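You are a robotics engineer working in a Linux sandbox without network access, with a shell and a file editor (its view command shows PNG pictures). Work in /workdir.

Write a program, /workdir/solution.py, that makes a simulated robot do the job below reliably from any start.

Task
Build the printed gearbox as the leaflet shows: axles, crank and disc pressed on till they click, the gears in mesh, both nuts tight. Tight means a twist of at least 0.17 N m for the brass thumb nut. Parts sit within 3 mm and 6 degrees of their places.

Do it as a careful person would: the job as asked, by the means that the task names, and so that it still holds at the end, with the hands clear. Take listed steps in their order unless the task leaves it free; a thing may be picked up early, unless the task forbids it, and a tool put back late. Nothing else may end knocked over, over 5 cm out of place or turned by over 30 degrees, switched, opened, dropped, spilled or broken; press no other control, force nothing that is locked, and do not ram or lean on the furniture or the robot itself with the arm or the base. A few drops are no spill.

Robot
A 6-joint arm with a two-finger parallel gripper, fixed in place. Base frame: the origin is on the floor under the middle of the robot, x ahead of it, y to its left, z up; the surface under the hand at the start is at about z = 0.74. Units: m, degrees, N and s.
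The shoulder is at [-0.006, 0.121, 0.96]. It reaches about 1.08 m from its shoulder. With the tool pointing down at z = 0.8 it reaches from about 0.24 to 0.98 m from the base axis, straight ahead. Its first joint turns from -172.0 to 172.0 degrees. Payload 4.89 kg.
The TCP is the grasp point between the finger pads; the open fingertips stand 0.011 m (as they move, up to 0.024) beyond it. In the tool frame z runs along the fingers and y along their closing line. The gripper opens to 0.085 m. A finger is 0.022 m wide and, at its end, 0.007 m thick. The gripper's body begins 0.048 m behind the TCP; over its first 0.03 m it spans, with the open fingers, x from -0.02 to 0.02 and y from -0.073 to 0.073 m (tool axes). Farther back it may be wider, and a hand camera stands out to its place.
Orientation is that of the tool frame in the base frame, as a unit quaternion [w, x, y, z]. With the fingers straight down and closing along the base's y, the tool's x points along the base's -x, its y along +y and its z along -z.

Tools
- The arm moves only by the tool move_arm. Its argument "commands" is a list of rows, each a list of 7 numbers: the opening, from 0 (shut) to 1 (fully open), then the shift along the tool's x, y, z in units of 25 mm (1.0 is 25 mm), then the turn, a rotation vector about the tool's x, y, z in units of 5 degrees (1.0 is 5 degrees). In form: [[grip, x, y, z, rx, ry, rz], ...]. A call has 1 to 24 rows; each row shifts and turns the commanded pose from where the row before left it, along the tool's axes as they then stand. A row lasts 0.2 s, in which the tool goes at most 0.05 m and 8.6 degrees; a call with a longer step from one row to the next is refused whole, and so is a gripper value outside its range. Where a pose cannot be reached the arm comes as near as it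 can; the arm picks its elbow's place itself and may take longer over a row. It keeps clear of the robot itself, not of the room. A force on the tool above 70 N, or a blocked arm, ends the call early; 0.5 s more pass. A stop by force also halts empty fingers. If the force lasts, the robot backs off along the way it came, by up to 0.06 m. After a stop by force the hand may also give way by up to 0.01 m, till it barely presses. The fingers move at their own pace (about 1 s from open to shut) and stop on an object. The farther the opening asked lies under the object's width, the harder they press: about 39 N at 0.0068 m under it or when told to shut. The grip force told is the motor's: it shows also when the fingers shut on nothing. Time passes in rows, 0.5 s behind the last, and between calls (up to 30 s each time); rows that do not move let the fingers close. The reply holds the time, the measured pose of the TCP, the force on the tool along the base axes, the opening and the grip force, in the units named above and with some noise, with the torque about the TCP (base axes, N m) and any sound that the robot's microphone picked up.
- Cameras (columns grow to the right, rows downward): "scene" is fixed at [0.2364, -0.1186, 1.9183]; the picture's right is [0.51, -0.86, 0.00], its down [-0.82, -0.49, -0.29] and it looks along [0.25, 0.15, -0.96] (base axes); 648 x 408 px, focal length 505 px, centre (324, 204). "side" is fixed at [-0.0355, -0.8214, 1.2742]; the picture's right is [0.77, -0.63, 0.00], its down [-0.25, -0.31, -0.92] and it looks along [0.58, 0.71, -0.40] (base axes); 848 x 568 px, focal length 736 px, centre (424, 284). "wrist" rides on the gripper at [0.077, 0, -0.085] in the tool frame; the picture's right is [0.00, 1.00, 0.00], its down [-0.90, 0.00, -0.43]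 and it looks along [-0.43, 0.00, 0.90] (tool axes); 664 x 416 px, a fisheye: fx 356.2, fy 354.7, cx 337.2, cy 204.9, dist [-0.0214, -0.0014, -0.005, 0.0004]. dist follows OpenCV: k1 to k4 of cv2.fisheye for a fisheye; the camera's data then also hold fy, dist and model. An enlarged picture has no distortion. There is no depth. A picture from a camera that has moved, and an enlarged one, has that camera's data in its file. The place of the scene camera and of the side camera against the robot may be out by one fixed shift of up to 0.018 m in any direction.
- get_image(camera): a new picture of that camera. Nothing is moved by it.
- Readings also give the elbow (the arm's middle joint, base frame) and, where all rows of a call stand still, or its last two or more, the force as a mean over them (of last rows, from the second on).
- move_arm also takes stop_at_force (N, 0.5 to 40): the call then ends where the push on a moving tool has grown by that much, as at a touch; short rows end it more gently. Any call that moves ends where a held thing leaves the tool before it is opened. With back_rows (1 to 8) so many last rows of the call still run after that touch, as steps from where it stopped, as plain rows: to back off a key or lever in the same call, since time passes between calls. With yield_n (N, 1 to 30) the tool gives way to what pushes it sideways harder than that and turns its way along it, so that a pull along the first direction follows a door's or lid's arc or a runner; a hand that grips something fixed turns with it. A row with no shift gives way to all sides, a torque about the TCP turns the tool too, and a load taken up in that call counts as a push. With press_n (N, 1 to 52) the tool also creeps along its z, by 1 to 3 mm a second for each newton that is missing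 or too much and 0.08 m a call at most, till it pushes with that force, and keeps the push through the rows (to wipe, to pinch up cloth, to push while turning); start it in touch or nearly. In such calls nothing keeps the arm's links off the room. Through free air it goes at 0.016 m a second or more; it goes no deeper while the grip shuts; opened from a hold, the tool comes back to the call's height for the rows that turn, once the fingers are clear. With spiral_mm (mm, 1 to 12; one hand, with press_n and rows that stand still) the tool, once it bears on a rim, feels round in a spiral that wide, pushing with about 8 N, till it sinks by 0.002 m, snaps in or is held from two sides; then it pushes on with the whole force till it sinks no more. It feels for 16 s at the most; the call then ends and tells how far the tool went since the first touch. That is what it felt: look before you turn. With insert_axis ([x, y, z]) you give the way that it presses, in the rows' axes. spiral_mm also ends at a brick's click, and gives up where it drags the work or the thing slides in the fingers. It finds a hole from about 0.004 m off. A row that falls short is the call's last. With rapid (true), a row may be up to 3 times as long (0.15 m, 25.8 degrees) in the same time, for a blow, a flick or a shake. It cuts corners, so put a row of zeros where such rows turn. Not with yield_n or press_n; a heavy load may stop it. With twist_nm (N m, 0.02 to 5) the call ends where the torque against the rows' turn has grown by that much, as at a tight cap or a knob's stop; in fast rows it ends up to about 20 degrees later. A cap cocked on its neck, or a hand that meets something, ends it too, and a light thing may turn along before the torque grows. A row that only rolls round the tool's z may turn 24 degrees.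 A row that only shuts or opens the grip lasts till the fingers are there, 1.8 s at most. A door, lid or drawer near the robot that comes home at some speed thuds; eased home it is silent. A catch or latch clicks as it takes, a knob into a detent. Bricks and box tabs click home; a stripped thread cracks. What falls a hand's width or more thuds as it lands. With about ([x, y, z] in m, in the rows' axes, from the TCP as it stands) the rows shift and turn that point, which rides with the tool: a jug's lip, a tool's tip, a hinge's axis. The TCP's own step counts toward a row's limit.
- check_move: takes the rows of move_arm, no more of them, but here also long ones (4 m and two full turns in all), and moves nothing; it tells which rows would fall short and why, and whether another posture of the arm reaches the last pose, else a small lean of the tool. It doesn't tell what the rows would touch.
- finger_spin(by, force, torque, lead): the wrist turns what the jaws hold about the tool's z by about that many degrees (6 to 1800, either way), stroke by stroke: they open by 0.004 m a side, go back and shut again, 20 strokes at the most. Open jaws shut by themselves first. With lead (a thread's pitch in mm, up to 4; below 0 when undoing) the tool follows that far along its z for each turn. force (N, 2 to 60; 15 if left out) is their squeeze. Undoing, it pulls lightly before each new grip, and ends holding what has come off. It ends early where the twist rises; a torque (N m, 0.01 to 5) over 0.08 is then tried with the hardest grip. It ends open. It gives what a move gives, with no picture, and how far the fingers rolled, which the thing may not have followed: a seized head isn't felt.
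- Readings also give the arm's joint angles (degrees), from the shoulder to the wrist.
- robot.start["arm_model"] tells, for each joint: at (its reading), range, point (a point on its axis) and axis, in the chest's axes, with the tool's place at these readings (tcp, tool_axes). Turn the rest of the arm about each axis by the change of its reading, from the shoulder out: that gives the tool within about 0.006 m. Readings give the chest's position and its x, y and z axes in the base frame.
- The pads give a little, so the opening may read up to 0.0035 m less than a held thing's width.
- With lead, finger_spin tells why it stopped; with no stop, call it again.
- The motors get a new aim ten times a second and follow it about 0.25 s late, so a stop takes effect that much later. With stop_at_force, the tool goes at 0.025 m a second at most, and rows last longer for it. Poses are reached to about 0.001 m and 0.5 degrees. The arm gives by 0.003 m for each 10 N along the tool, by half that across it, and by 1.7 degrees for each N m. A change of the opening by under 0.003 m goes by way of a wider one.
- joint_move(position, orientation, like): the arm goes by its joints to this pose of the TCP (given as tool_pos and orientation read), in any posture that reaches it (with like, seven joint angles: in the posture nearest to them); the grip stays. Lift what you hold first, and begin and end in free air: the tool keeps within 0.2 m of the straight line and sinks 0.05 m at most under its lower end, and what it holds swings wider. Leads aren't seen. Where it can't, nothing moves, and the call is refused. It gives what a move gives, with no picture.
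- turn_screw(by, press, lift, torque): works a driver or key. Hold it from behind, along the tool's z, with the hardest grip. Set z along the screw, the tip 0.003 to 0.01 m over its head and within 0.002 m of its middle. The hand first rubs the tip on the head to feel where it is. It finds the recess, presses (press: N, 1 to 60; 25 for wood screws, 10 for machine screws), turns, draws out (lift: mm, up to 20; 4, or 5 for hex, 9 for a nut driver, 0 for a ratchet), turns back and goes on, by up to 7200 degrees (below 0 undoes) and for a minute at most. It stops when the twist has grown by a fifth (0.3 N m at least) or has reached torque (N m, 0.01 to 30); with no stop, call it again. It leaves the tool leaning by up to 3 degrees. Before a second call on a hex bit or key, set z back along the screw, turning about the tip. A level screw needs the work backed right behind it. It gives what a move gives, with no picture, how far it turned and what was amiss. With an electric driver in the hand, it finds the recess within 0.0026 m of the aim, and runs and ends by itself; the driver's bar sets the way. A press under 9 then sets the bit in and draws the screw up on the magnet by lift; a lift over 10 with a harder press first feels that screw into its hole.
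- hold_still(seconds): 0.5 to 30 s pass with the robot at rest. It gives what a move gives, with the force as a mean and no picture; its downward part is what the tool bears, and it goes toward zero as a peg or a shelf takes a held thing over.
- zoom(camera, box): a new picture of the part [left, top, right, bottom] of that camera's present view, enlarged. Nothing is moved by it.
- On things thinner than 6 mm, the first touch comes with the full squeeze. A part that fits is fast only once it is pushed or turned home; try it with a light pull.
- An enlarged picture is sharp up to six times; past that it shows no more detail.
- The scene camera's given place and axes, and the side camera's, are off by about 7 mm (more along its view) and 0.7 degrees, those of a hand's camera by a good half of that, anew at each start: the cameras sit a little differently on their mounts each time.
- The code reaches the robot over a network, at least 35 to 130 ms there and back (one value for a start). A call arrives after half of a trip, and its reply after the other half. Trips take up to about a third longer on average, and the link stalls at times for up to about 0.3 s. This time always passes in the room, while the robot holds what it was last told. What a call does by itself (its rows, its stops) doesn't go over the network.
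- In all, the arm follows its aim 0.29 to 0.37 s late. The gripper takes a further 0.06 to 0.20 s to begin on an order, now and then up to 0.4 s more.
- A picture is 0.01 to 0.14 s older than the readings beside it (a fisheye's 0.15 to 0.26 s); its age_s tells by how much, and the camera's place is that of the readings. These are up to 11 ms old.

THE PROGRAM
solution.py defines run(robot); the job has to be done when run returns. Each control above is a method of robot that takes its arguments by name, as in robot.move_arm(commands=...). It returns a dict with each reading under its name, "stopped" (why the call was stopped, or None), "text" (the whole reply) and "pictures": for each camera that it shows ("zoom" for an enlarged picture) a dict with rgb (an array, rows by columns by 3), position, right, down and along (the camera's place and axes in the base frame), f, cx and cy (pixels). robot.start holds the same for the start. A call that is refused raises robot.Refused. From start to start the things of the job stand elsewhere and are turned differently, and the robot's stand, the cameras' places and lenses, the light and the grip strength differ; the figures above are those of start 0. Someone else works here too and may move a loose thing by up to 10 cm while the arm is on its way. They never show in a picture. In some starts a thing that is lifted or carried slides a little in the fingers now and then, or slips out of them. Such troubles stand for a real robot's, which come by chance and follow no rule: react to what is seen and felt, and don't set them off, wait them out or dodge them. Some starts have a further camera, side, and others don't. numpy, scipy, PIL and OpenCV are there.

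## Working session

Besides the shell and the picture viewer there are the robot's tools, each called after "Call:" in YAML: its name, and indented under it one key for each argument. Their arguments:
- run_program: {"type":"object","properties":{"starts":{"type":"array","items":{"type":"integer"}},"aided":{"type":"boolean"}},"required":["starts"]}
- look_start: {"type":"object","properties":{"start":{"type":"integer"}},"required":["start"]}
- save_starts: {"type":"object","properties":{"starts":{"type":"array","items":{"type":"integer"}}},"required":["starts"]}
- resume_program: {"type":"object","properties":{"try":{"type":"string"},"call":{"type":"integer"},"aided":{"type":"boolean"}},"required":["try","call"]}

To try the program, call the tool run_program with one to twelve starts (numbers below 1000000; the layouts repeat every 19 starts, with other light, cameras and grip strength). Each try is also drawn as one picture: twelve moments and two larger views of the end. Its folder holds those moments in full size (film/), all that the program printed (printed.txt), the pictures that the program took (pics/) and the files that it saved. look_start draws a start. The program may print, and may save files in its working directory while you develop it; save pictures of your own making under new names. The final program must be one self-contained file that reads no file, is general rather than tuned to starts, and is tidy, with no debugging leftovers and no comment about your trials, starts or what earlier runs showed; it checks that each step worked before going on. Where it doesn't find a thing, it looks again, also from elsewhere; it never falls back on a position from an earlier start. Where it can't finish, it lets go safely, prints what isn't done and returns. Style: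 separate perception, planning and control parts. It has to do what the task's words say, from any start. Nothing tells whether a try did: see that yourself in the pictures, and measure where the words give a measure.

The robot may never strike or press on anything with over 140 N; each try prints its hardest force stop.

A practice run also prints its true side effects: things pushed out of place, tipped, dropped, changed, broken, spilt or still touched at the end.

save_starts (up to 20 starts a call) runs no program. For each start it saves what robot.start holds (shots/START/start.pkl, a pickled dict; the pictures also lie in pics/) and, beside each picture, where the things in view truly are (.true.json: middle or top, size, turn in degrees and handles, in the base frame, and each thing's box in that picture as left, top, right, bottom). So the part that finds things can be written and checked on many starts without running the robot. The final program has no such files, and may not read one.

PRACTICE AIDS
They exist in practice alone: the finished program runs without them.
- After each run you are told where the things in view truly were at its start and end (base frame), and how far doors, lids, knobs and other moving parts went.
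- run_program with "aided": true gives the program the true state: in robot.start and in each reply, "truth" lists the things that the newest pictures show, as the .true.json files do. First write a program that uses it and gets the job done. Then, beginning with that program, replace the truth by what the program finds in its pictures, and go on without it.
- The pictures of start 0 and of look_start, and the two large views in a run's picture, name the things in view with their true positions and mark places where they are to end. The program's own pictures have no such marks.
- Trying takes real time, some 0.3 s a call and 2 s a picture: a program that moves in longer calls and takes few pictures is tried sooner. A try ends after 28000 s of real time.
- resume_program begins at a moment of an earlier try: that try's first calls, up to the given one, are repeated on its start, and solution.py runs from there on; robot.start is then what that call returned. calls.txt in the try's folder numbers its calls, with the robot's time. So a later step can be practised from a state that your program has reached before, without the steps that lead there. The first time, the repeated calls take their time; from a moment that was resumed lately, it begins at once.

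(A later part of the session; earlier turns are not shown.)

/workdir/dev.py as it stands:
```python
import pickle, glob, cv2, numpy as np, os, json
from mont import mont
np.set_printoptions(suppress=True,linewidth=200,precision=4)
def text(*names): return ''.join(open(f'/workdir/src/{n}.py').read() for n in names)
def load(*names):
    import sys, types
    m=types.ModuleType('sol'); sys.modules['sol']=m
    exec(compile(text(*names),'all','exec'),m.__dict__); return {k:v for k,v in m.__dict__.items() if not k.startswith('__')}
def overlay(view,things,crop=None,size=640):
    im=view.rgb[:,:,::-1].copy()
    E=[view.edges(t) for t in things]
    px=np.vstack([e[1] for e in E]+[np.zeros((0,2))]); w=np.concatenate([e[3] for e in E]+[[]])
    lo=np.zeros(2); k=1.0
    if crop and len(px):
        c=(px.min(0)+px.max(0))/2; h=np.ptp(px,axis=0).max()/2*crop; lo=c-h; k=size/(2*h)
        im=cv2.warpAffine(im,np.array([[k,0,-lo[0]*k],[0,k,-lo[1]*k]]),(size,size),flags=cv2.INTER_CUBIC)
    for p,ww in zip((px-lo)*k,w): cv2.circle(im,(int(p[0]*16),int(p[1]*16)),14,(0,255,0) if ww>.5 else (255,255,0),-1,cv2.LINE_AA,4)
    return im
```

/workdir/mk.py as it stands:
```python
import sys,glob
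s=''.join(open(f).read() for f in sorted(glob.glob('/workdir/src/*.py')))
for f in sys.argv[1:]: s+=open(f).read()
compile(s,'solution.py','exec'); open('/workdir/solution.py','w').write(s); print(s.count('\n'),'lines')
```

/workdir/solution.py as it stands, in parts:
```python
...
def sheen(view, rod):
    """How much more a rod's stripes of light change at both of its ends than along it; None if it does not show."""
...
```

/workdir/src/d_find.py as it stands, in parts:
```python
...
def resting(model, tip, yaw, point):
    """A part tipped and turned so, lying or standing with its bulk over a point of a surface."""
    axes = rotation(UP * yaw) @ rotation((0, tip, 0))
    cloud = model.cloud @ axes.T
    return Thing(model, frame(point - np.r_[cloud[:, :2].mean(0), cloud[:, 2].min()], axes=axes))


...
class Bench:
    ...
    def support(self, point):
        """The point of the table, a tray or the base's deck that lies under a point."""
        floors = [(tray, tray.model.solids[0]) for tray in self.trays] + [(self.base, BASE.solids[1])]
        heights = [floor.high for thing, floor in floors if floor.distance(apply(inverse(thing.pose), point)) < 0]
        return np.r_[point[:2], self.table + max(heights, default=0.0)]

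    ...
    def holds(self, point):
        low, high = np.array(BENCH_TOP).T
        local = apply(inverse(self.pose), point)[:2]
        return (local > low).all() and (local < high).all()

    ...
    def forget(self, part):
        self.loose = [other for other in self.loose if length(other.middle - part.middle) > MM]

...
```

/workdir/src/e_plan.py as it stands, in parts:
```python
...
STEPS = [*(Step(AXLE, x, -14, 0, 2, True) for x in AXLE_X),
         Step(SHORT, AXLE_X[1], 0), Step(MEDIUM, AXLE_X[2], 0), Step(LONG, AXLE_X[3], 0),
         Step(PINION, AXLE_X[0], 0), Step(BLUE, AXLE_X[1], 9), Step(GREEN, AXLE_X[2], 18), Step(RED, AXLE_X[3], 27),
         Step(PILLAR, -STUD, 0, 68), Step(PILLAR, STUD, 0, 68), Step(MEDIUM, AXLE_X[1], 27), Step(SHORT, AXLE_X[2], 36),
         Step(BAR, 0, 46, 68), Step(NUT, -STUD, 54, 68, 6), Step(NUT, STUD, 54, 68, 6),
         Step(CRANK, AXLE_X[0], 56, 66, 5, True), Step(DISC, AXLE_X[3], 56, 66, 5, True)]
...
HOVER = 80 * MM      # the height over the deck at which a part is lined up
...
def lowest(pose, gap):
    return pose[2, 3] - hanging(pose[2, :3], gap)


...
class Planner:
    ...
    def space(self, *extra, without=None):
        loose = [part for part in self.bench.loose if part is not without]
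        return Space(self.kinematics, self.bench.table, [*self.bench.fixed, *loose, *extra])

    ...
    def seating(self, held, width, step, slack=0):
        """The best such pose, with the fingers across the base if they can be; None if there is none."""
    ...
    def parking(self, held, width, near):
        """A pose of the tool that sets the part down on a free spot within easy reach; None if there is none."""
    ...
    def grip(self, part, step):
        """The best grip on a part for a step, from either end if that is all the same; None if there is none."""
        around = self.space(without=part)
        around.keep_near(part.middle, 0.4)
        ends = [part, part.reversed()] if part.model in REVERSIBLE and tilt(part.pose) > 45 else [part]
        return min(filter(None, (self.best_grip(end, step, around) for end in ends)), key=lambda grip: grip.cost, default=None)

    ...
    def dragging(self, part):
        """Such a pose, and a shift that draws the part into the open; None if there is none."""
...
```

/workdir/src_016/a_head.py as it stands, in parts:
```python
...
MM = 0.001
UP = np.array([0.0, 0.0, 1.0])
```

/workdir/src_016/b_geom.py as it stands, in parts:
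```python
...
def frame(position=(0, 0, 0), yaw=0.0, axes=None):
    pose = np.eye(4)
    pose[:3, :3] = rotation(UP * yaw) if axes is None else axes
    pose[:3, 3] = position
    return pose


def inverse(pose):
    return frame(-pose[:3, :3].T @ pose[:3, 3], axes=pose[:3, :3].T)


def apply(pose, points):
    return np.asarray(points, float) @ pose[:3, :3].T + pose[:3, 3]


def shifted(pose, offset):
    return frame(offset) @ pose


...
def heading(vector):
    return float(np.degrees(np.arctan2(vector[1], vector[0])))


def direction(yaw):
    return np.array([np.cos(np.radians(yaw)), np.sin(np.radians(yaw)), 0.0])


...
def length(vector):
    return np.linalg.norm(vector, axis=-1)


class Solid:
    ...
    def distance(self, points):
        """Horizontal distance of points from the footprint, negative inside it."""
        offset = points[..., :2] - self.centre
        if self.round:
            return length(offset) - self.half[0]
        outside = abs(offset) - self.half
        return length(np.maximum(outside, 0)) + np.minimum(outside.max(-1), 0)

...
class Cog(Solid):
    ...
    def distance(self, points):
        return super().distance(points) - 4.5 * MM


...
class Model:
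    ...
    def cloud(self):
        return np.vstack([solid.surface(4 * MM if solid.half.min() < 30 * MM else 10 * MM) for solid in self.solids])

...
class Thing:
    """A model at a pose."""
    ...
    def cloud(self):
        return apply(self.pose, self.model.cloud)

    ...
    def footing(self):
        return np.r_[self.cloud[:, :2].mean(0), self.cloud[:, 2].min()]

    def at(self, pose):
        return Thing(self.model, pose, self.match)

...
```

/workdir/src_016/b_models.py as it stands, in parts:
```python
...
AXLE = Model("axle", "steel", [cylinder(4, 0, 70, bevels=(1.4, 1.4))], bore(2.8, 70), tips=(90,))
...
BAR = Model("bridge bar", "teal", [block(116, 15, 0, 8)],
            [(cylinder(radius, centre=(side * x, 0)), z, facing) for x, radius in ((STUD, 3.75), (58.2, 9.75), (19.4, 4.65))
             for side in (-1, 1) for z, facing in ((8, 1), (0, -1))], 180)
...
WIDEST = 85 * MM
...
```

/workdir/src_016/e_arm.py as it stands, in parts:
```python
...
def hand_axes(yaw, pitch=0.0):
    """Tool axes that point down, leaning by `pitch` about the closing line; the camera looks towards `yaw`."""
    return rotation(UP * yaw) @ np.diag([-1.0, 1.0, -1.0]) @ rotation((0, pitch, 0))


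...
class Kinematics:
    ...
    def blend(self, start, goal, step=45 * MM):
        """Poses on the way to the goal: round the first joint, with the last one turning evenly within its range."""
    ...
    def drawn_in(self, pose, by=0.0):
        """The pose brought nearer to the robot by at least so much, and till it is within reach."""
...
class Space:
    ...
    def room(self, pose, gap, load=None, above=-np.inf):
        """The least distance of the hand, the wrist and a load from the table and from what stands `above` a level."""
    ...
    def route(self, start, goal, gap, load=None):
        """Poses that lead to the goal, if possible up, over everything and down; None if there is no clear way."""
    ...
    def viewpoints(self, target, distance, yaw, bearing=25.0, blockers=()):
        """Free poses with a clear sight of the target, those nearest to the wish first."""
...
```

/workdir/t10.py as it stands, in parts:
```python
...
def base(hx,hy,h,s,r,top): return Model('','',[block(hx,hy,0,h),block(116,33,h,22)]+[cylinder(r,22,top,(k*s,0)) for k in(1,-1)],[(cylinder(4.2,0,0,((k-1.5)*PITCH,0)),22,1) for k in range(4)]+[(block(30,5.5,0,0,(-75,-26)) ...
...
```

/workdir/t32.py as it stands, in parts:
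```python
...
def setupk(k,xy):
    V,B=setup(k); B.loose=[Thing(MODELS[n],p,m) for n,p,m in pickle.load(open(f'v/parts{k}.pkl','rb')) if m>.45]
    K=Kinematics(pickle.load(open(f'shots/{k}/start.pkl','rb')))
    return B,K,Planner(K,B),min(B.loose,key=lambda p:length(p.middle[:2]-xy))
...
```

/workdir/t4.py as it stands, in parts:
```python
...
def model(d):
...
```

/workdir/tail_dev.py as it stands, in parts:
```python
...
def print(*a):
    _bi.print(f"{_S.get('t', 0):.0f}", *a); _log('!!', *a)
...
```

```bash
cd /workdir; cat t32.py | head -40; cat sv.py | head -60
```

```text
from t25 import *
def setupk(k,xy):
    V,B=setup(k); B.loose=[Thing(MODELS[n],p,m) for n,p,m in pickle.load(open(f'v/parts{k}.pkl','rb')) if m>.45]
    K=Kinematics(pickle.load(open(f'shots/{k}/start.pkl','rb')))
    return B,K,Planner(K,B),min(B.loose,key=lambda p:length(p.middle[:2]-xy))
if __name__=='__main__':
  for k,xy,st in ((7,(.861,-.143),8),(16,(.877,.309),4)):
    B,K,P,part=setupk(k,xy); B.fitted=[Thing(s.model,frame(s.place)) for s in STEPS[:st]]; g=P.grip(part,STEPS[st]); sp=P.space()
    for dz in (0,.02,.04,.06,.08,.1,.15):
        p=shifted(g.pose,UP*dz); po=K.posture(p); print(k,dz,round(sp.room(p,g.opening),4),round(po.stretch,3),(length(sp.points[:,None]-po.wrist).min(0)-.07).round(3))
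  B,K,P,part=setupk(5,(.967,-.393)); sp=P.space(without=part)
  for pitch in (-60,-50,-40,-32,-24,24,32,40,50,60):
    row=[]
    for yaw in range(-180,180,15):
        ax=hand_axes(yaw,pitch); p=frame(part.middle-ax[:,2]*.018,axes=ax); p=shifted(p,UP*max(0,B.table+.0012-lowest(p,.018)))
        if P.reaches(p,.029): row.append(f'{yaw}:{sp.room(p,.025,above=B.table+MM)*1000:.0f}')
    print(pitch,*row)
from dev import *
import sys,time
G=load(*[os.path.basename(f)[:-3] for f in sorted(glob.glob('/workdir/src/[a-e]*.py'))]); globals().update(G)
MODELS={m.name:m for m in G.values() if isinstance(m,Model)}
def logof(k): return pickle.load(open(glob.glob(f'/workdir/runs/01[01]_start{k}/log.pkl')[0],'rb'))
def mk(e,mount=np.eye(4)):
    S=e['stated']; v=View(dict(rgb=e['rgb'],right=S[:3,0],down=S[:3,1],along=S[:3,2],position=S[:3,3],f=e['focal'][0],fy=e['focal'][1],cx=e['centre'][0]+.5,cy=e['centre'][1]+.5,dist=e.get('dist')),mount)
    v.blockers=[Thing(hand_model(round(e['gap']/MM)),S@inverse(CAMERA_ON_TOOL))]; return v
def truth(k):
    T={}
    for g in glob.glob(f'/workdir/shots/{k}/pics/*.true.json'):
        d=json.load(open(g)); d=d if isinstance(d,list) else d.get('things',d)
        for t in d: T[(t['name'],tuple(t['centre']))]=t
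    return list(T.values())
```

```bash
cd /workdir; cat > t56.py <<'EOF'
from t32 import *
import time
def trial(B,K,P,part,step,aim):
    log=[]
    sp=P.space(part,without=part); others=[t for t in sp.things if t is not part]
    def go(sp,aim,goals,gap,load=None):
        for g in islice(goals,10):
            if sp.route(aim,g,gap,load) is not None: return g
    v=go(sp,aim,sp.viewpoints(part.middle,.2,heading(part.middle-K.origin),20,others),WIDEST)
    if v is None: return 'no view'
    for attempt in range(4):
        g=P.grip(part,step)
        if g is None: return 'no grip, drag %s'%(P.dragging(part) is not None)
        rise=g.part.cloud[:,2].max()+8*MM-lowest(g.pose,g.width)
        if go(P.space(),v,[shifted(g.pose,UP*rise)],g.opening) is not None: break
        P.failed.append(g.pose); log.append('no way(%.0f)'%g.cost)
    else: return ' '.join(log)
    held=g.part.at(inverse(g.pose)@g.part.pose); B.forget(part); up=K.drawn_in(shifted(g.pose,UP*.03))
    r=min(P.space().room(p,g.width,held) for p in K.blend(shifted(g.pose,UP*.008),up,5*MM))
    if r<0: log.append('lift room %.1f'%(r*1000))
    if g.direct:
        s=P.seating(held,g.width,step,slack=2)
        if s is None or go(P.space(),up,[shifted(s,UP*(HOVER-step.seat*MM))],g.width,held) is None: log.append('no way to place')
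    else:
        s=P.parking(held,g.width,part.middle)
        if s is None: log.append('no parking')
        elif go(P.space(),up,[shifted(s,UP*.03)],g.width,held) is None: log.append('no way to parking')
    if g.cost>14: log.append('cost %.0f'%g.cost)
    return ' '.join(log) or ('' if g.direct else '.')
rng=np.random.default_rng(int(sys.argv[1])); n=0; ind=0
for k in range(int(sys.argv[1])%2,19,2):
    B,K,P,_=setupk(k,(0,0)); L0=list(B.loose)
    for rep in range(int(sys.argv[2])):
        loose=[p.at(p.pose) for p in L0]
        for i,step in enumerate(STEPS):
            c=sorted([p for p in loose if p.model is step.model],key=lambda p:length(p.middle-B.base.middle))
            if not c: print(k,'missing',step); continue
            part=c[0]; loose.remove(part); B.fitted=[Thing(s.model,frame(s.place)) for s in STEPS[:i]]; P.failed=[]
            if step.model is AXLE and rep: continue
            if rep and step.model is not BAR:
                for _ in range(200):
                    p=part.footing+direction(rng.uniform(0,360))*rng.uniform(.03,.1); q=resting(part.model,part.tip,rng.uniform(0,360),B.support(p))
                    if B.holds(p) and min(t.distance(q.cloud[q.cloud[:,2]>q.footing[2]+.004]).min() for t in B.fixed+loose)>.003 and B.support(p)[2]<B.table+.01 and apply(inverse(B.leaflet.pose),p)[2]*(abs(apply(inverse(B.leaflet.pose),p)[1])<.23)>=0: part=q; break
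            B.loose=loose+[part]
            aim=frame(B.base.position+UP*.16,axes=hand_axes(heading(B.base.position)))
            t=time.time(); r=trial(B,K,P,part,step,aim); n+=1; ind+=r=='.'
            if r not in ('','.'): print(k,rep,part.model.name,(part.middle*1000).round(),'r=%.2f'%length((part.middle-K.origin)[:2]),'leaf %.0f'%(1000*B.leaflet.distance(part.middle)[0]),r,'%.0fs'%(time.time()-t),flush=True)
print('trials',n,'indirect',ind)
EOF
(timeout 560 python t56.py 0 2 > /tmp/s0.txt 2>&1 &) ; timeout 560 python t56.py 1 2 > /tmp/s1.txt 2>&1; sleep 5; cat /tmp/s0.txt /tmp/s1.txt
```

```text
0 0 axle [665. 216. 780.] r=0.64 leaf 117 lift room -2.3 1s
0 0 axle [665. 275. 780.] r=0.66 leaf 140 lift room -2.8 1s
0 0 axle [665. 335. 780.] r=0.69 leaf 180 lift room -3.1 1s
0 0 axle [665. 395. 780.] r=0.72 leaf 230 lift room -3.1 1s
2 0 axle [759. 256. 780.] r=0.74 leaf 119 lift room -2.1 1s
2 0 axle [760. 316. 780.] r=0.77 leaf 120 lift room -2.6 1s
2 0 axle [762. 375. 780.] r=0.80 leaf 129 lift room -3.0 1s
2 0 axle [763. 435. 780.] r=0.83 leaf 162 lift room -3.1 1s
4 0 axle [766. 264. 780.] r=0.75 leaf 117 lift room -2.9 1s
4 0 axle [766. 324. 780.] r=0.78 leaf 117 lift room -3.1 1s
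4 0 axle [766. 384. 780.] r=0.80 leaf 140 lift room -3.1 1s
4 0 axle [766. 444. 780.] r=0.83 leaf 181 lift room -3.0 1s
6 0 axle [602. 482. 780.] r=0.73 leaf 127 lift room -2.9 1s
6 0 axle [560. 524. 780.] r=0.72 leaf 136 lift room -3.1 1s
6 0 axle [517. 566. 780.] r=0.73 leaf 166 lift room -3.1 1s
6 0 axle [474. 608. 780.] r=0.74 leaf 210 lift room -3.1 1s
8 0 axle [816. 165. 780.] r=0.77 leaf 112 lift room -2.2 1s
8 0 axle [816. 225. 780.] r=0.79 leaf 117 lift room -2.7 1s
8 0 axle [816. 286. 780.] r=0.81 leaf 146 lift room -3.1 1s
8 0 axle [816. 345. 780.] r=0.83 leaf 191 lift room -3.0 1s
10 0 axle [765. 265. 780.] r=0.75 leaf 123 lift room -2.0 1s
10 0 axle [765. 325. 780.] r=0.78 leaf 128 lift room -2.6 1s
10 0 axle [765. 385. 780.] r=0.80 leaf 154 lift room -3.1 1s
10 0 axle [765. 444. 780.] r=0.83 leaf 195 lift room -3.1 1s
12 0 axle [815. 314. 781.] r=0.82 leaf 135 lift room -2.3 1s
12 0 axle [815. 374. 781.] r=0.84 leaf 146 lift room -2.8 1s
12 0 axle [815. 434. 781.] r=0.87 leaf 179 lift room -3.1 1s
12 0 axle [815. 494. 781.] r=0.90 leaf 223 lift room -2.7 1s
14 0 axle [751. 328. 780.] r=0.76 leaf 150 lift room -2.2 1s
14 0 axle [750. 388. 780.] r=0.79 leaf 201 lift room -2.7 1s
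14 0 axle [748. 447. 780.] r=0.82 leaf 256 lift room -2.9 1s
14 0 axle [747. 507. 780.] r=0.85 leaf 312 lift room -3.1 1s
16 0 axle [678. 217. 780.] r=0.66 leaf 116 lift room -2.5 1s
16 0 axle [677. 277. 780.] r=0.68 leaf 125 lift room -2.9 1s
16 0 axle [676. 337. 780.] r=0.70 leaf 156 lift room -3.1 1s
16 0 axle [675. 397. 780.] r=0.73 leaf 201 lift room -3.1 1s
18 0 axle [767. 215. 780.] r=0.74 leaf 102 lift room -2.4 1s
18 0 axle [767. 275. 780.] r=0.76 leaf 118 lift room -2.8 1s
18 0 axle [767. 335. 780.] r=0.78 leaf 156 lift room -3.1 1s
18 0 axle [766. 395. 780.] r=0.81 leaf 206 lift room -2.7 1s
1 0 axle [766. 365. 780.] r=0.79 leaf 114 lift room -2.5 1s
1 0 axle [765. 425. 780.] r=0.82 leaf 116 lift room -2.9 1s
1 0 axle [765. 485. 780.] r=0.86 leaf 133 lift room -3.1 1s
1 0 axle [765. 545. 780.] r=0.89 leaf 170 lift room -3.1 1s
1 1 long spacer [984. 478. 752.] r=1.04 leaf 104 no grip, drag True 21s
3 0 axle [691. 225. 780.] r=0.67 leaf 129 lift room -2.4 1s
3 0 axle [691. 285. 780.] r=0.69 leaf 130 lift room -2.6 1s
3 0 axle [692. 345. 780.] r=0.72 leaf 141 lift room -2.8 1s
3 0 axle [693. 405. 780.] r=0.75 leaf 173 lift room -2.9 1s
5 0 axle [ 836. -318.  780.] r=0.84 leaf 98 lift room -2.3 1s
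5 0 axle [ 878. -275.  780.] r=0.86 leaf 105 lift room -3.0 1s
5 0 axle [ 921. -233.  780.] r=0.89 leaf 137 lift room -3.1 1s
5 0 axle [ 963. -191.  780.] r=0.92 leaf 183 lift room -3.1 1s
5 0 short spacer [ 967. -393.  743.] r=0.99 leaf 45 no grip, drag True 21s
7 0 axle [666. 315. 780.] r=0.68 leaf 133 lift room -2.1 1s
7 0 axle [666. 375. 780.] r=0.71 leaf 138 lift room -2.5 1s
7 0 axle [665. 435. 780.] r=0.75 leaf 163 lift room -2.7 1s
7 0 axle [665. 495. 780.] r=0.78 leaf 202 lift room -3.1 1s
9 0 axle [665. 265. 780.] r=0.66 leaf 111 lift room -2.4 1s
9 0 axle [665. 325. 780.] r=0.69 leaf 127 lift room -3.0 1s
9 0 axle [665. 385. 780.] r=0.72 leaf 165 lift room -3.1 1s
9 0 axle [664. 445. 780.] r=0.75 leaf 213 lift room -3.1 1s
11 0 axle [716. 266. 780.] r=0.71 leaf 108 lift room -2.0 1s
11 0 axle [716. 326. 780.] r=0.73 leaf 129 lift room -2.8 1s
11 0 axle [716. 386. 780.] r=0.76 leaf 171 lift room -3.1 1s
11 0 axle [715. 446. 780.] r=0.79 leaf 220 lift room -2.3 1s
13 0 axle [717. 364. 780.] r=0.75 leaf 121 lift room -2.1 1s
13 0 axle [717. 424. 780.] r=0.78 leaf 137 lift room -2.3 1s
13 0 axle [716. 484. 780.] r=0.82 leaf 174 lift room -2.9 1s
13 0 axle [716. 544. 780.] r=0.85 leaf 221 lift room -2.2 1s
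15 0 axle [765. 266. 781.] r=0.75 leaf 126 lift room -2.2 1s
15 0 axle [764. 326. 781.] r=0.78 leaf 128 lift room -2.7 1s
15 0 axle [764. 386. 781.] r=0.80 leaf 148 lift room -3.1 1s
15 0 axle [764. 445. 781.] r=0.83 leaf 186 lift room -2.7 1s
17 0 axle [815. 216. 780.] r=0.78 leaf 92 lift room -2.3 1s
17 0 axle [814. 276. 780.] r=0.80 leaf 91 lift room -2.7 1s
17 0 axle [814. 336. 780.] r=0.83 leaf 119 lift room -3.0 1s
17 0 axle [814. 395. 780.] r=0.85 leaf 164 lift room -3.1 1s
```

```bash
cd /workdir; pgrep -af python; grep -v 'axle.*lift room' /tmp/s0.txt /tmp/s1.txt; python mk.py tail_dev.py
```

```text
/tmp/s1.txt:1 1 long spacer [984. 478. 752.] r=1.04 leaf 104 no grip, drag True 21s
/tmp/s1.txt:5 0 short spacer [ 967. -393.  743.] r=0.99 leaf 45 no grip, drag True 21s
2172 lines
```

```bash
cd /workdir
free -m; tail -3 solution.py
```

```text
               total        used        free      shared  buff/cache   available
Mem:            3984         281        3793          13          66        3702
Swap:              0           0           0
    except Exception: print(_tb.format_exc()[-1500:])
    b = _S.get('bench')
    _pk.dump(dict(pics=_pics, bench=b and dict(pose=b.pose, leaflet=b.leaflet.pose, trays=[t.pose for t in b.trays])), open('log.pkl', 'wb')); _out.close()
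```

Call:
run_program:
  starts: [26,27,28,36,20,21,22,37]

```text
start 26: the program ran to its end; ended at 1224 s after 545 calls; force stops 0; side effects: none; picture: runs/017_start26/film.png
truly, at the start (base frame, m): gearbox base middle [0.564, 0.098, 0.785], turned -92.0 degrees; short spacer middle [0.6, 0.402, 0.75], turned 79.0 degrees; medium spacer middle [0.649, 0.137, 0.749], turned -131.0 degrees; long spacer middle [0.756, 0.456, 0.753], turned 92.0 degrees; medium spacer middle [0.682, 0.011, 0.749], turned 77.0 degrees; short spacer middle [0.742, 0.128, 0.744], turned 135.0 degrees; orange tall pinion middle [0.762, -0.168, 0.773], turned 51.0 degrees; blue double gear middle [0.861, -0.143, 0.749], turned -2.0 degrees; green double gear middle [0.458, -0.105, 0.749], turned -6.0 degrees; red output gear middle [0.315, -0.249, 0.759], turned 59.0 degrees; bridge bar middle [0.678, -0.185, 0.762], turned -90.0 degrees; bridge pillar middle [0.777, 0.386, 0.763], turned 8.0 degrees; bridge pillar middle [0.357, 0.374, 0.763], turned 33.0 degrees; steel axle middle [0.666, 0.495, 0.781], turned -90.0 degrees; steel axle middle [0.666, 0.435, 0.781], turned -90.0 degrees; steel axle middle [0.666, 0.375, 0.781], turned -90.0 degrees
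truly, at the end (base frame, m): gearbox base middle [0.564, 0.098, 0.785], turned -93.0 degrees; short spacer middle [0.563, 0.078, 0.802], turned -45.0 degrees; medium spacer middle [0.563, 0.079, 0.771], turned 136.0 degrees; long spacer middle [0.561, 0.04, 0.775], turned -31.0 degrees; medium spacer middle [0.565, 0.117, 0.798], turned 179.0 degrees; short spacer middle [0.565, 0.117, 0.766], turned -137.0 degrees; orange tall pinion middle [0.567, 0.156, 0.795], turned 162.0 degrees; blue double gear middle [0.565, 0.117, 0.78], turned -44.0 degrees; green double gear middle [0.563, 0.079, 0.789], turned 93.0 degrees; red output gear middle [0.561, 0.04, 0.808], turned 30.0 degrees; bridge bar middle [0.563, 0.097, 0.812], turned -93.0 degrees; bridge pillar middle [0.56, -0.006, 0.785], turned -100.0 degrees; bridge pillar middle [0.569, 0.202, 0.785], turned 90.0 degrees; steel axle middle [0.561, 0.04, 0.783], turned 147.0 degrees; steel axle middle [0.563, 0.078, 0.783], turned 148.0 degrees; steel axle middle [0.565, 0.117, 0.783], turned -18.0 degrees
1224 The gearbox is built.

start 27: the program ran to its end; ended at 1269 s after 580 calls; force stops 0; side effects: none; picture: runs/017_start27/film.png
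truly, at the start (base frame, m): gearbox base middle [0.659, -0.019, 0.785], turned 21.0 degrees; short spacer middle [0.572, 0.209, 0.744], turned 126.0 degrees; medium spacer middle [0.885, 0.336, 0.749], turned -10.0 degrees; long spacer middle [0.655, 0.164, 0.759], turned 81.0 degrees; medium spacer middle [0.578, 0.116, 0.749], turned -78.0 degrees; short spacer middle [0.842, 0.386, 0.75], turned -94.0 degrees; orange tall pinion middle [0.684, -0.338, 0.779], turned 163.0 degrees; blue double gear middle [0.844, -0.073, 0.749], turned -111.0 degrees; green double gear middle [0.561, -0.298, 0.749], turned -78.0 degrees; red output gear middle [0.941, -0.318, 0.759], turned 65.0 degrees; bridge bar middle [0.828, -0.335, 0.762], turned -90.0 degrees; bridge pillar middle [0.737, 0.292, 0.769], turned 104.0 degrees; bridge pillar middle [0.918, 0.277, 0.763], turned 130.0 degrees; steel axle middle [0.816, 0.345, 0.781], turned -90.0 degrees; steel axle middle [0.816, 0.285, 0.781], turned -90.0 degrees; steel axle middle [0.816, 0.225, 0.781], turned -90.0 degrees
truly, at the end (base frame, m): gearbox base middle [0.658, -0.018, 0.785], turned 21.0 degrees; short spacer middle [0.64, -0.025, 0.766], turned 128.0 degrees; medium spacer middle [0.64, -0.025, 0.798], turned -23.0 degrees; long spacer middle [0.712, 0.003, 0.775], turned 85.0 degrees; medium spacer middle [0.676, -0.011, 0.771], turned -57.0 degrees; short spacer middle [0.676, -0.011, 0.802], turned -88.0 degrees; orange tall pinion middle [0.604, -0.039, 0.795], turned -128.0 degrees; blue double gear middle [0.64, -0.025, 0.78], turned -90.0 degrees; green double gear middle [0.676, -0.011, 0.789], turned -24.0 degrees; red output gear middle [0.713, 0.003, 0.808], turned 125.0 degrees; bridge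 bar middle [0.658, -0.018, 0.812], turned 21.0 degrees; bridge pillar middle [0.561, -0.056, 0.785], turned 110.0 degrees; bridge pillar middle [0.755, 0.019, 0.785], turned 125.0 degrees; steel axle middle [0.712, 0.003, 0.783], turned -85.0 degrees; steel axle middle [0.676, -0.011, 0.783], turned -84.0 degrees; steel axle middle [0.64, -0.025, 0.783], turned -69.0 degrees
1269 The gearbox is built.

start 28: the program ran to its end; ended at 1255 s after 575 calls; force stops 0; side effects: none; picture: runs/017_start28/film.png
truly, at the start (base frame, m): gearbox base middle [0.504, 0.052, 0.785], turned 63.0 degrees; short spacer middle [0.443, 0.493, 0.744], turned -179.0 degrees; medium spacer middle [0.635, 0.486, 0.755], turned 154.0 degrees; long spacer middle [0.45, 0.554, 0.753], turned -75.0 degrees; medium spacer middle [0.409, 0.341, 0.749], turned 146.0 degrees; short spacer middle [0.599, 0.377, 0.75], turned -84.0 degrees; orange tall pinion middle [0.746, -0.265, 0.773], turned -78.0 degrees; blue double gear middle [0.306, -0.234, 0.749], turned -119.0 degrees; green double gear middle [0.707, 0.027, 0.749], turned -105.0 degrees; red output gear middle [0.541, -0.239, 0.765], turned -114.0 degrees; bridge bar middle [0.678, -0.235, 0.762], turned -90.0 degrees; bridge pillar middle [0.625, 0.417, 0.769], turned -54.0 degrees; bridge pillar middle [0.422, 0.391, 0.763], turned -152.0 degrees; steel axle middle [0.666, 0.445, 0.781], turned -90.0 degrees; steel axle middle [0.666, 0.385, 0.781], turned -90.0 degrees; steel axle middle [0.666, 0.325, 0.781], turned -90.0 degrees
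truly, at the end (base frame, m): gearbox base middle [0.503, 0.053, 0.785], turned 63.0 degrees; short spacer middle [0.512, 0.07, 0.802], turned -161.0 degrees; medium spacer middle [0.494, 0.036, 0.798], turned 128.0 degrees; long spacer middle [0.529, 0.105, 0.775], turned -57.0 degrees; medium spacer middle [0.512, 0.07, 0.771], turned -173.0 degrees; short spacer middle [0.494, 0.035, 0.766], turned -85.0 degrees; orange tall pinion middle [0.476, 0.001, 0.795], turned 147.0 degrees; blue double gear middle [0.494, 0.035, 0.78], turned -34.0 degrees; green double gear middle [0.512, 0.07, 0.789], turned -19.0 degrees; red output gear middle [0.53, 0.104, 0.808], turned -8.0 degrees; bridge bar middle [0.503, 0.053, 0.812], turned 63.0 degrees; bridge pillar middle [0.551, 0.145, 0.785], turned -21.0 degrees; bridge pillar middle [0.455, -0.039, 0.785], turned -118.0 degrees; steel axle middle [0.529, 0.104, 0.783], turned -59.0 degrees; steel axle middle [0.512, 0.07, 0.783], turned -43.0 degrees; steel axle middle [0.494, 0.035, 0.783], turned -43.0 degrees
416 the blue gear at x = -19 mm: it slipped out of the fingers
1156 the crank at x = -58 mm: it slipped out of the fingers
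1255 The gearbox is built.

start 36: the program ran to its end; ended at 1431 s after 619 calls; force stops 0; side effects: none; picture: runs/017_start36/film.png
truly, at the start (base frame, m): gearbox base middle [0.636, 0.017, 0.785], turned 100.0 degrees; short spacer middle [0.869, 0.325, 0.744], turned 170.0 degrees; medium spacer middle [1.011, 0.394, 0.749], turned -148.0 degrees; long spacer middle [0.6, 0.403, 0.753], turned 37.0 degrees; medium spacer middle [0.58, 0.285, 0.749], turned 157.0 degrees; short spacer middle [0.726, 0.266, 0.75], turned -147.0 degrees; orange tall pinion middle [0.52, -0.331, 0.773], turned 124.0 degrees; blue double gear middle [0.764, -0.288, 0.755], turned -96.0 degrees; green double gear middle [0.522, -0.131, 0.749], turned 35.0 degrees; red output gear middle [0.832, 0.051, 0.759], turned -27.0 degrees; bridge bar middle [0.828, -0.285, 0.762], turned -90.0 degrees; bridge pillar middle [0.52, 0.154, 0.763], turned -130.0 degrees; bridge pillar middle [0.937, 0.346, 0.763], turned 80.0 degrees; steel axle middle [0.816, 0.395, 0.781], turned -90.0 degrees; steel axle middle [0.816, 0.335, 0.781], turned -90.0 degrees; steel axle middle [0.816, 0.275, 0.781], turned -90.0 degrees
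truly, at the end (base frame, m): gearbox base middle [0.634, 0.017, 0.785], turned 100.0 degrees; short spacer middle [0.631, 0.036, 0.802], turned 90.0 degrees; medium spacer middle [0.638, -0.002, 0.798], turned 123.0 degrees; long spacer middle [0.625, 0.075, 0.775], turned -74.0 degrees; medium spacer middle [0.631, 0.036, 0.771], turned 63.0 degrees; short spacer middle [0.638, -0.002, 0.766], turned 117.0 degrees; orange tall pinion middle [0.644, -0.041, 0.795], turned 100.0 degrees; blue double gear middle [0.638, -0.002, 0.78], turned -150.0 degrees; green double gear middle [0.631, 0.036, 0.789], turned -7.0 degrees; red output gear middle [0.625, 0.074, 0.808], turned -101.0 degrees; bridge bar middle [0.635, 0.016, 0.812], turned -81.0 degrees; bridge pillar middle [0.651, -0.086, 0.785], turned 150.0 degrees; bridge pillar middle [0.617, 0.12, 0.785], turned -8.0 degrees; steel axle middle [0.625, 0.074, 0.783], turned 174.0 degrees; steel axle middle [0.631, 0.036, 0.783], turned 175.0 degrees; steel axle middle [0.638, -0.002, 0.783], turned 174.0 degrees
1431 The gearbox is built.

start 20: the program ran to its end; ended at 1509 s after 643 calls; force stops 0; side effects: none; picture: runs/017_start20/film.png
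truly, at the start (base frame, m): gearbox base middle [0.584, 0.17, 0.785], turned -14.0 degrees; short spacer middle [0.756, 0.275, 0.744], turned -75.0 degrees; medium spacer middle [0.643, 0.639, 0.749], turned 138.0 degrees; long spacer middle [0.902, 0.464, 0.753], turned 113.0 degrees; medium spacer middle [0.793, 0.284, 0.749], turned -6.0 degrees; short spacer middle [0.475, 0.469, 0.744], turned -60.0 degrees; orange tall pinion middle [0.659, -0.039, 0.779], turned -105.0 degrees; blue double gear middle [0.927, -0.163, 0.749], turned -10.0 degrees; green double gear middle [0.482, -0.02, 0.749], turned 12.0 degrees; red output gear middle [0.699, -0.194, 0.765], turned -168.0 degrees; bridge bar middle [0.778, -0.135, 0.762], turned -90.0 degrees; bridge pillar middle [0.838, 0.602, 0.763], turned 173.0 degrees; bridge pillar middle [0.604, 0.522, 0.769], turned -150.0 degrees; steel axle middle [0.766, 0.545, 0.781], turned -90.0 degrees; steel axle middle [0.766, 0.485, 0.781], turned -90.0 degrees; steel axle middle [0.766, 0.425, 0.781], turned -90.0 degrees
truly, at the end (base frame, m): gearbox base middle [0.578, 0.169, 0.785], turned -13.0 degrees; short spacer middle [0.56, 0.174, 0.766], turned -87.0 degrees; medium spacer middle [0.598, 0.165, 0.771], turned 100.0 degrees; long spacer middle [0.635, 0.156, 0.775], turned 115.0 degrees; medium spacer middle [0.56, 0.174, 0.798], turned -75.0 degrees; short spacer middle [0.475, 0.469, 0.744], turned -60.0 degrees; orange tall pinion middle [0.522, 0.183, 0.795], turned 52.0 degrees; blue double gear middle [0.56, 0.174, 0.78], turned -57.0 degrees; green double gear middle [0.598, 0.165, 0.789], turned 46.0 degrees; red output gear middle [0.635, 0.156, 0.808], turned -163.0 degrees; bridge bar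 middle [0.778, -0.135, 0.762], turned -90.0 degrees; bridge pillar middle [0.68, 0.146, 0.785], turned 136.0 degrees; bridge pillar middle [0.477, 0.193, 0.785], turned 166.0 degrees; steel axle middle [0.635, 0.156, 0.783], turned -133.0 degrees; steel axle middle [0.597, 0.165, 0.783], turned -133.0 degrees; steel axle middle [0.56, 0.174, 0.783], turned -118.0 degrees
886 the short spacer at x = 19 mm: it is no longer where it was
920 the short spacer at x = 19 mm: the fingers did not shut on it as they should
1508 Stopped: no short spacer was found
1508 Not done: the short spacer at x = 19 mm, the bridge bar at x = 0 mm, the thumb nut at x = -104 mm, the thumb nut at x = 104 mm, the crank at x = -58 mm, the disc at x = 58 mm

start 21: the program ran to its end; ended at 1531 s after 656 calls; force stops 0; side effects: none; picture: runs/017_start21/film.png
truly, at the start (base frame, m): gearbox base middle [0.544, 0.06, 0.785], turned -1.0 degrees; short spacer middle [0.543, 0.426, 0.744], turned 61.0 degrees; medium spacer middle [0.721, 0.452, 0.755], turned -15.0 degrees; long spacer middle [0.821, 0.023, 0.753], turned 104.0 degrees; medium spacer middle [0.929, 0.437, 0.749], turned 45.0 degrees; short spacer middle [0.637, 0.317, 0.75], turned -82.0 degrees; orange tall pinion middle [0.707, -0.121, 0.779], turned 1.0 degrees; blue double gear middle [0.746, -0.436, 0.749], turned -154.0 degrees; green double gear middle [0.76, -0.019, 0.749], turned -173.0 degrees; red output gear middle [0.528, -0.198, 0.759], turned -104.0 degrees; bridge bar middle [0.778, -0.235, 0.762], turned -90.0 degrees; bridge pillar middle [0.814, 0.11, 0.763], turned 74.0 degrees; bridge pillar middle [0.65, 0.564, 0.763], turned 176.0 degrees; steel axle middle [0.763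, 0.435, 0.781], turned -91.0 degrees; steel axle middle [0.762, 0.375, 0.781], turned -91.0 degrees; steel axle middle [0.76, 0.315, 0.781], turned -91.0 degrees
truly, at the end (base frame, m): gearbox base middle [0.543, 0.06, 0.785], turned -1.0 degrees; short spacer middle [0.523, 0.06, 0.766], turned 42.0 degrees; medium spacer middle [0.562, 0.06, 0.771], turned -46.0 degrees; long spacer middle [0.601, 0.06, 0.775], turned 118.0 degrees; medium spacer middle [0.524, 0.061, 0.798], turned 37.0 degrees; short spacer middle [0.562, 0.06, 0.802], turned -98.0 degrees; orange tall pinion middle [0.485, 0.061, 0.795], turned -9.0 degrees; blue double gear middle [0.523, 0.06, 0.78], turned -95.0 degrees; green double gear middle [0.562, 0.06, 0.789], turned -161.0 degrees; red output gear middle [0.601, 0.059, 0.808], turned -67.0 degrees; bridge bar middle [0.543, 0.061, 0.812], turned -1.0 degrees; bridge pillar middle [0.438, 0.062, 0.785], turned 73.0 degrees; bridge pillar middle [0.647, 0.059, 0.785], turned 145.0 degrees; steel axle middle [0.601, 0.06, 0.783], turned -107.0 degrees; steel axle middle [0.562, 0.06, 0.783], turned -107.0 degrees; steel axle middle [0.524, 0.061, 0.783], turned -107.0 degrees
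1339 the disc at x = 58 mm: it slipped out of the fingers
1531 The gearbox is built.

start 22: the program ran to its end; ended at 1263 s after 548 calls; force stops 0; side effects: none; picture: runs/017_start22/film.png
truly, at the start (base frame, m): gearbox base middle [0.612, 0.013, 0.785], turned -90.0 degrees; short spacer middle [0.619, 0.508, 0.744], turned 105.0 degrees; medium spacer middle [0.539, 0.097, 0.749], turned -27.0 degrees; long spacer middle [0.597, 0.416, 0.759], turned 74.0 degrees; medium spacer middle [0.516, -0.092, 0.749], turned 41.0 degrees; short spacer middle [0.464, 0.134, 0.744], turned -91.0 degrees; orange tall pinion middle [0.538, 0.003, 0.773], turned -4.0 degrees; blue double gear middle [0.91, -0.262, 0.749], turned -42.0 degrees; green double gear middle [0.715, 0.081, 0.749], turned 34.0 degrees; red output gear middle [0.457, -0.172, 0.759], turned 99.0 degrees; bridge bar middle [0.728, -0.285, 0.762], turned -90.0 degrees; bridge pillar middle [0.773, 0.357, 0.763], turned 120.0 degrees; bridge pillar middle [0.72, 0.239, 0.769], turned 17.0 degrees; steel axle middle [0.693, 0.404, 0.781], turned -91.0 degrees; steel axle middle [0.692, 0.344, 0.781], turned -91.0 degrees; steel axle middle [0.691, 0.284, 0.781], turned -91.0 degrees
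truly, at the end (base frame, m): gearbox base middle [0.611, 0.013, 0.785], turned -90.0 degrees; short spacer middle [0.611, -0.007, 0.802], turned -18.0 degrees; medium spacer middle [0.611, -0.007, 0.771], turned -115.0 degrees; long spacer middle [0.611, -0.046, 0.775], turned -59.0 degrees; medium spacer middle [0.611, 0.032, 0.798], turned -19.0 degrees; short spacer middle [0.611, 0.032, 0.766], turned -175.0 degrees; orange tall pinion middle [0.611, 0.071, 0.795], turned -134.0 degrees; blue double gear middle [0.611, 0.032, 0.78], turned -85.0 degrees; green double gear middle [0.611, -0.007, 0.789], turned -48.0 degrees; red output gear middle [0.611, -0.046, 0.808], turned 57.0 degrees; bridge bar middle [0.611, 0.013, 0.812], turned -90.0 degrees; bridge pillar middle [0.611, -0.092, 0.785], turned 16.0 degrees; bridge pillar middle [0.611, 0.117, 0.785], turned -88.0 degrees; steel axle middle [0.611, -0.046, 0.783], turned 164.0 degrees; steel axle middle [0.611, -0.007, 0.783], turned 166.0 degrees; steel axle middle [0.611, 0.032, 0.783], turned 168.0 degrees
1263 The gearbox is built.

start 37: the program ran to its end; ended at 1345 s after 602 calls; force stops 0; side effects: none; picture: runs/017_start37/film.png
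truly, at the start (base frame, m): gearbox base middle [0.541, 0.049, 0.785], turned -167.0 degrees; short spacer middle [0.663, 0.33, 0.75], turned -88.0 degrees; medium spacer middle [0.816, -0.024, 0.749], turned 92.0 degrees; long spacer middle [0.602, 0.175, 0.759], turned -107.0 degrees; medium spacer middle [0.74, 0.242, 0.755], turned -105.0 degrees; short spacer middle [0.536, 0.154, 0.744], turned -21.0 degrees; orange tall pinion middle [0.645, -0.475, 0.773], turned 154.0 degrees; blue double gear middle [0.742, -0.046, 0.749], turned -49.0 degrees; green double gear middle [0.669, -0.179, 0.755], turned -13.0 degrees; red output gear middle [0.514, -0.194, 0.759], turned 153.0 degrees; bridge bar middle [0.778, -0.285, 0.762], turned -90.0 degrees; bridge pillar middle [0.559, 0.327, 0.763], turned -127.0 degrees; bridge pillar middle [0.709, 0.495, 0.763], turned 3.0 degrees; steel axle middle [0.766, 0.395, 0.781], turned -90.0 degrees; steel axle middle [0.766, 0.335, 0.781], turned -90.0 degrees; steel axle middle [0.766, 0.275, 0.781], turned -90.0 degrees
truly, at the end (base frame, m): gearbox base middle [0.541, 0.05, 0.785], turned -167.0 degrees; short spacer middle [0.522, 0.045, 0.802], turned -95.0 degrees; medium spacer middle [0.56, 0.054, 0.798], turned 121.0 degrees; long spacer middle [0.484, 0.037, 0.775], turned -94.0 degrees; medium spacer middle [0.522, 0.045, 0.771], turned -93.0 degrees; short spacer middle [0.56, 0.054, 0.766], turned -36.0 degrees; orange tall pinion middle [0.597, 0.062, 0.795], turned -134.0 degrees; blue double gear middle [0.56, 0.054, 0.78], turned -2.0 degrees; green double gear middle [0.522, 0.045, 0.789], turned 33.0 degrees; red output gear middle [0.485, 0.036, 0.808], turned -150.0 degrees; bridge bar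 middle [0.541, 0.049, 0.812], turned 13.0 degrees; bridge pillar middle [0.642, 0.072, 0.785], turned -130.0 degrees; bridge pillar middle [0.439, 0.026, 0.785], turned -26.0 degrees; steel axle middle [0.484, 0.037, 0.783], turned -92.0 degrees; steel axle middle [0.522, 0.045, 0.783], turned -92.0 degrees; steel axle middle [0.56, 0.054, 0.783], turned -92.0 degrees
735 the thumb nut at x = -104 mm: it slipped out of the fingers
1035 the thumb nut at x = 104 mm: it slipped out of the fingers
1345 The gearbox is built.
```

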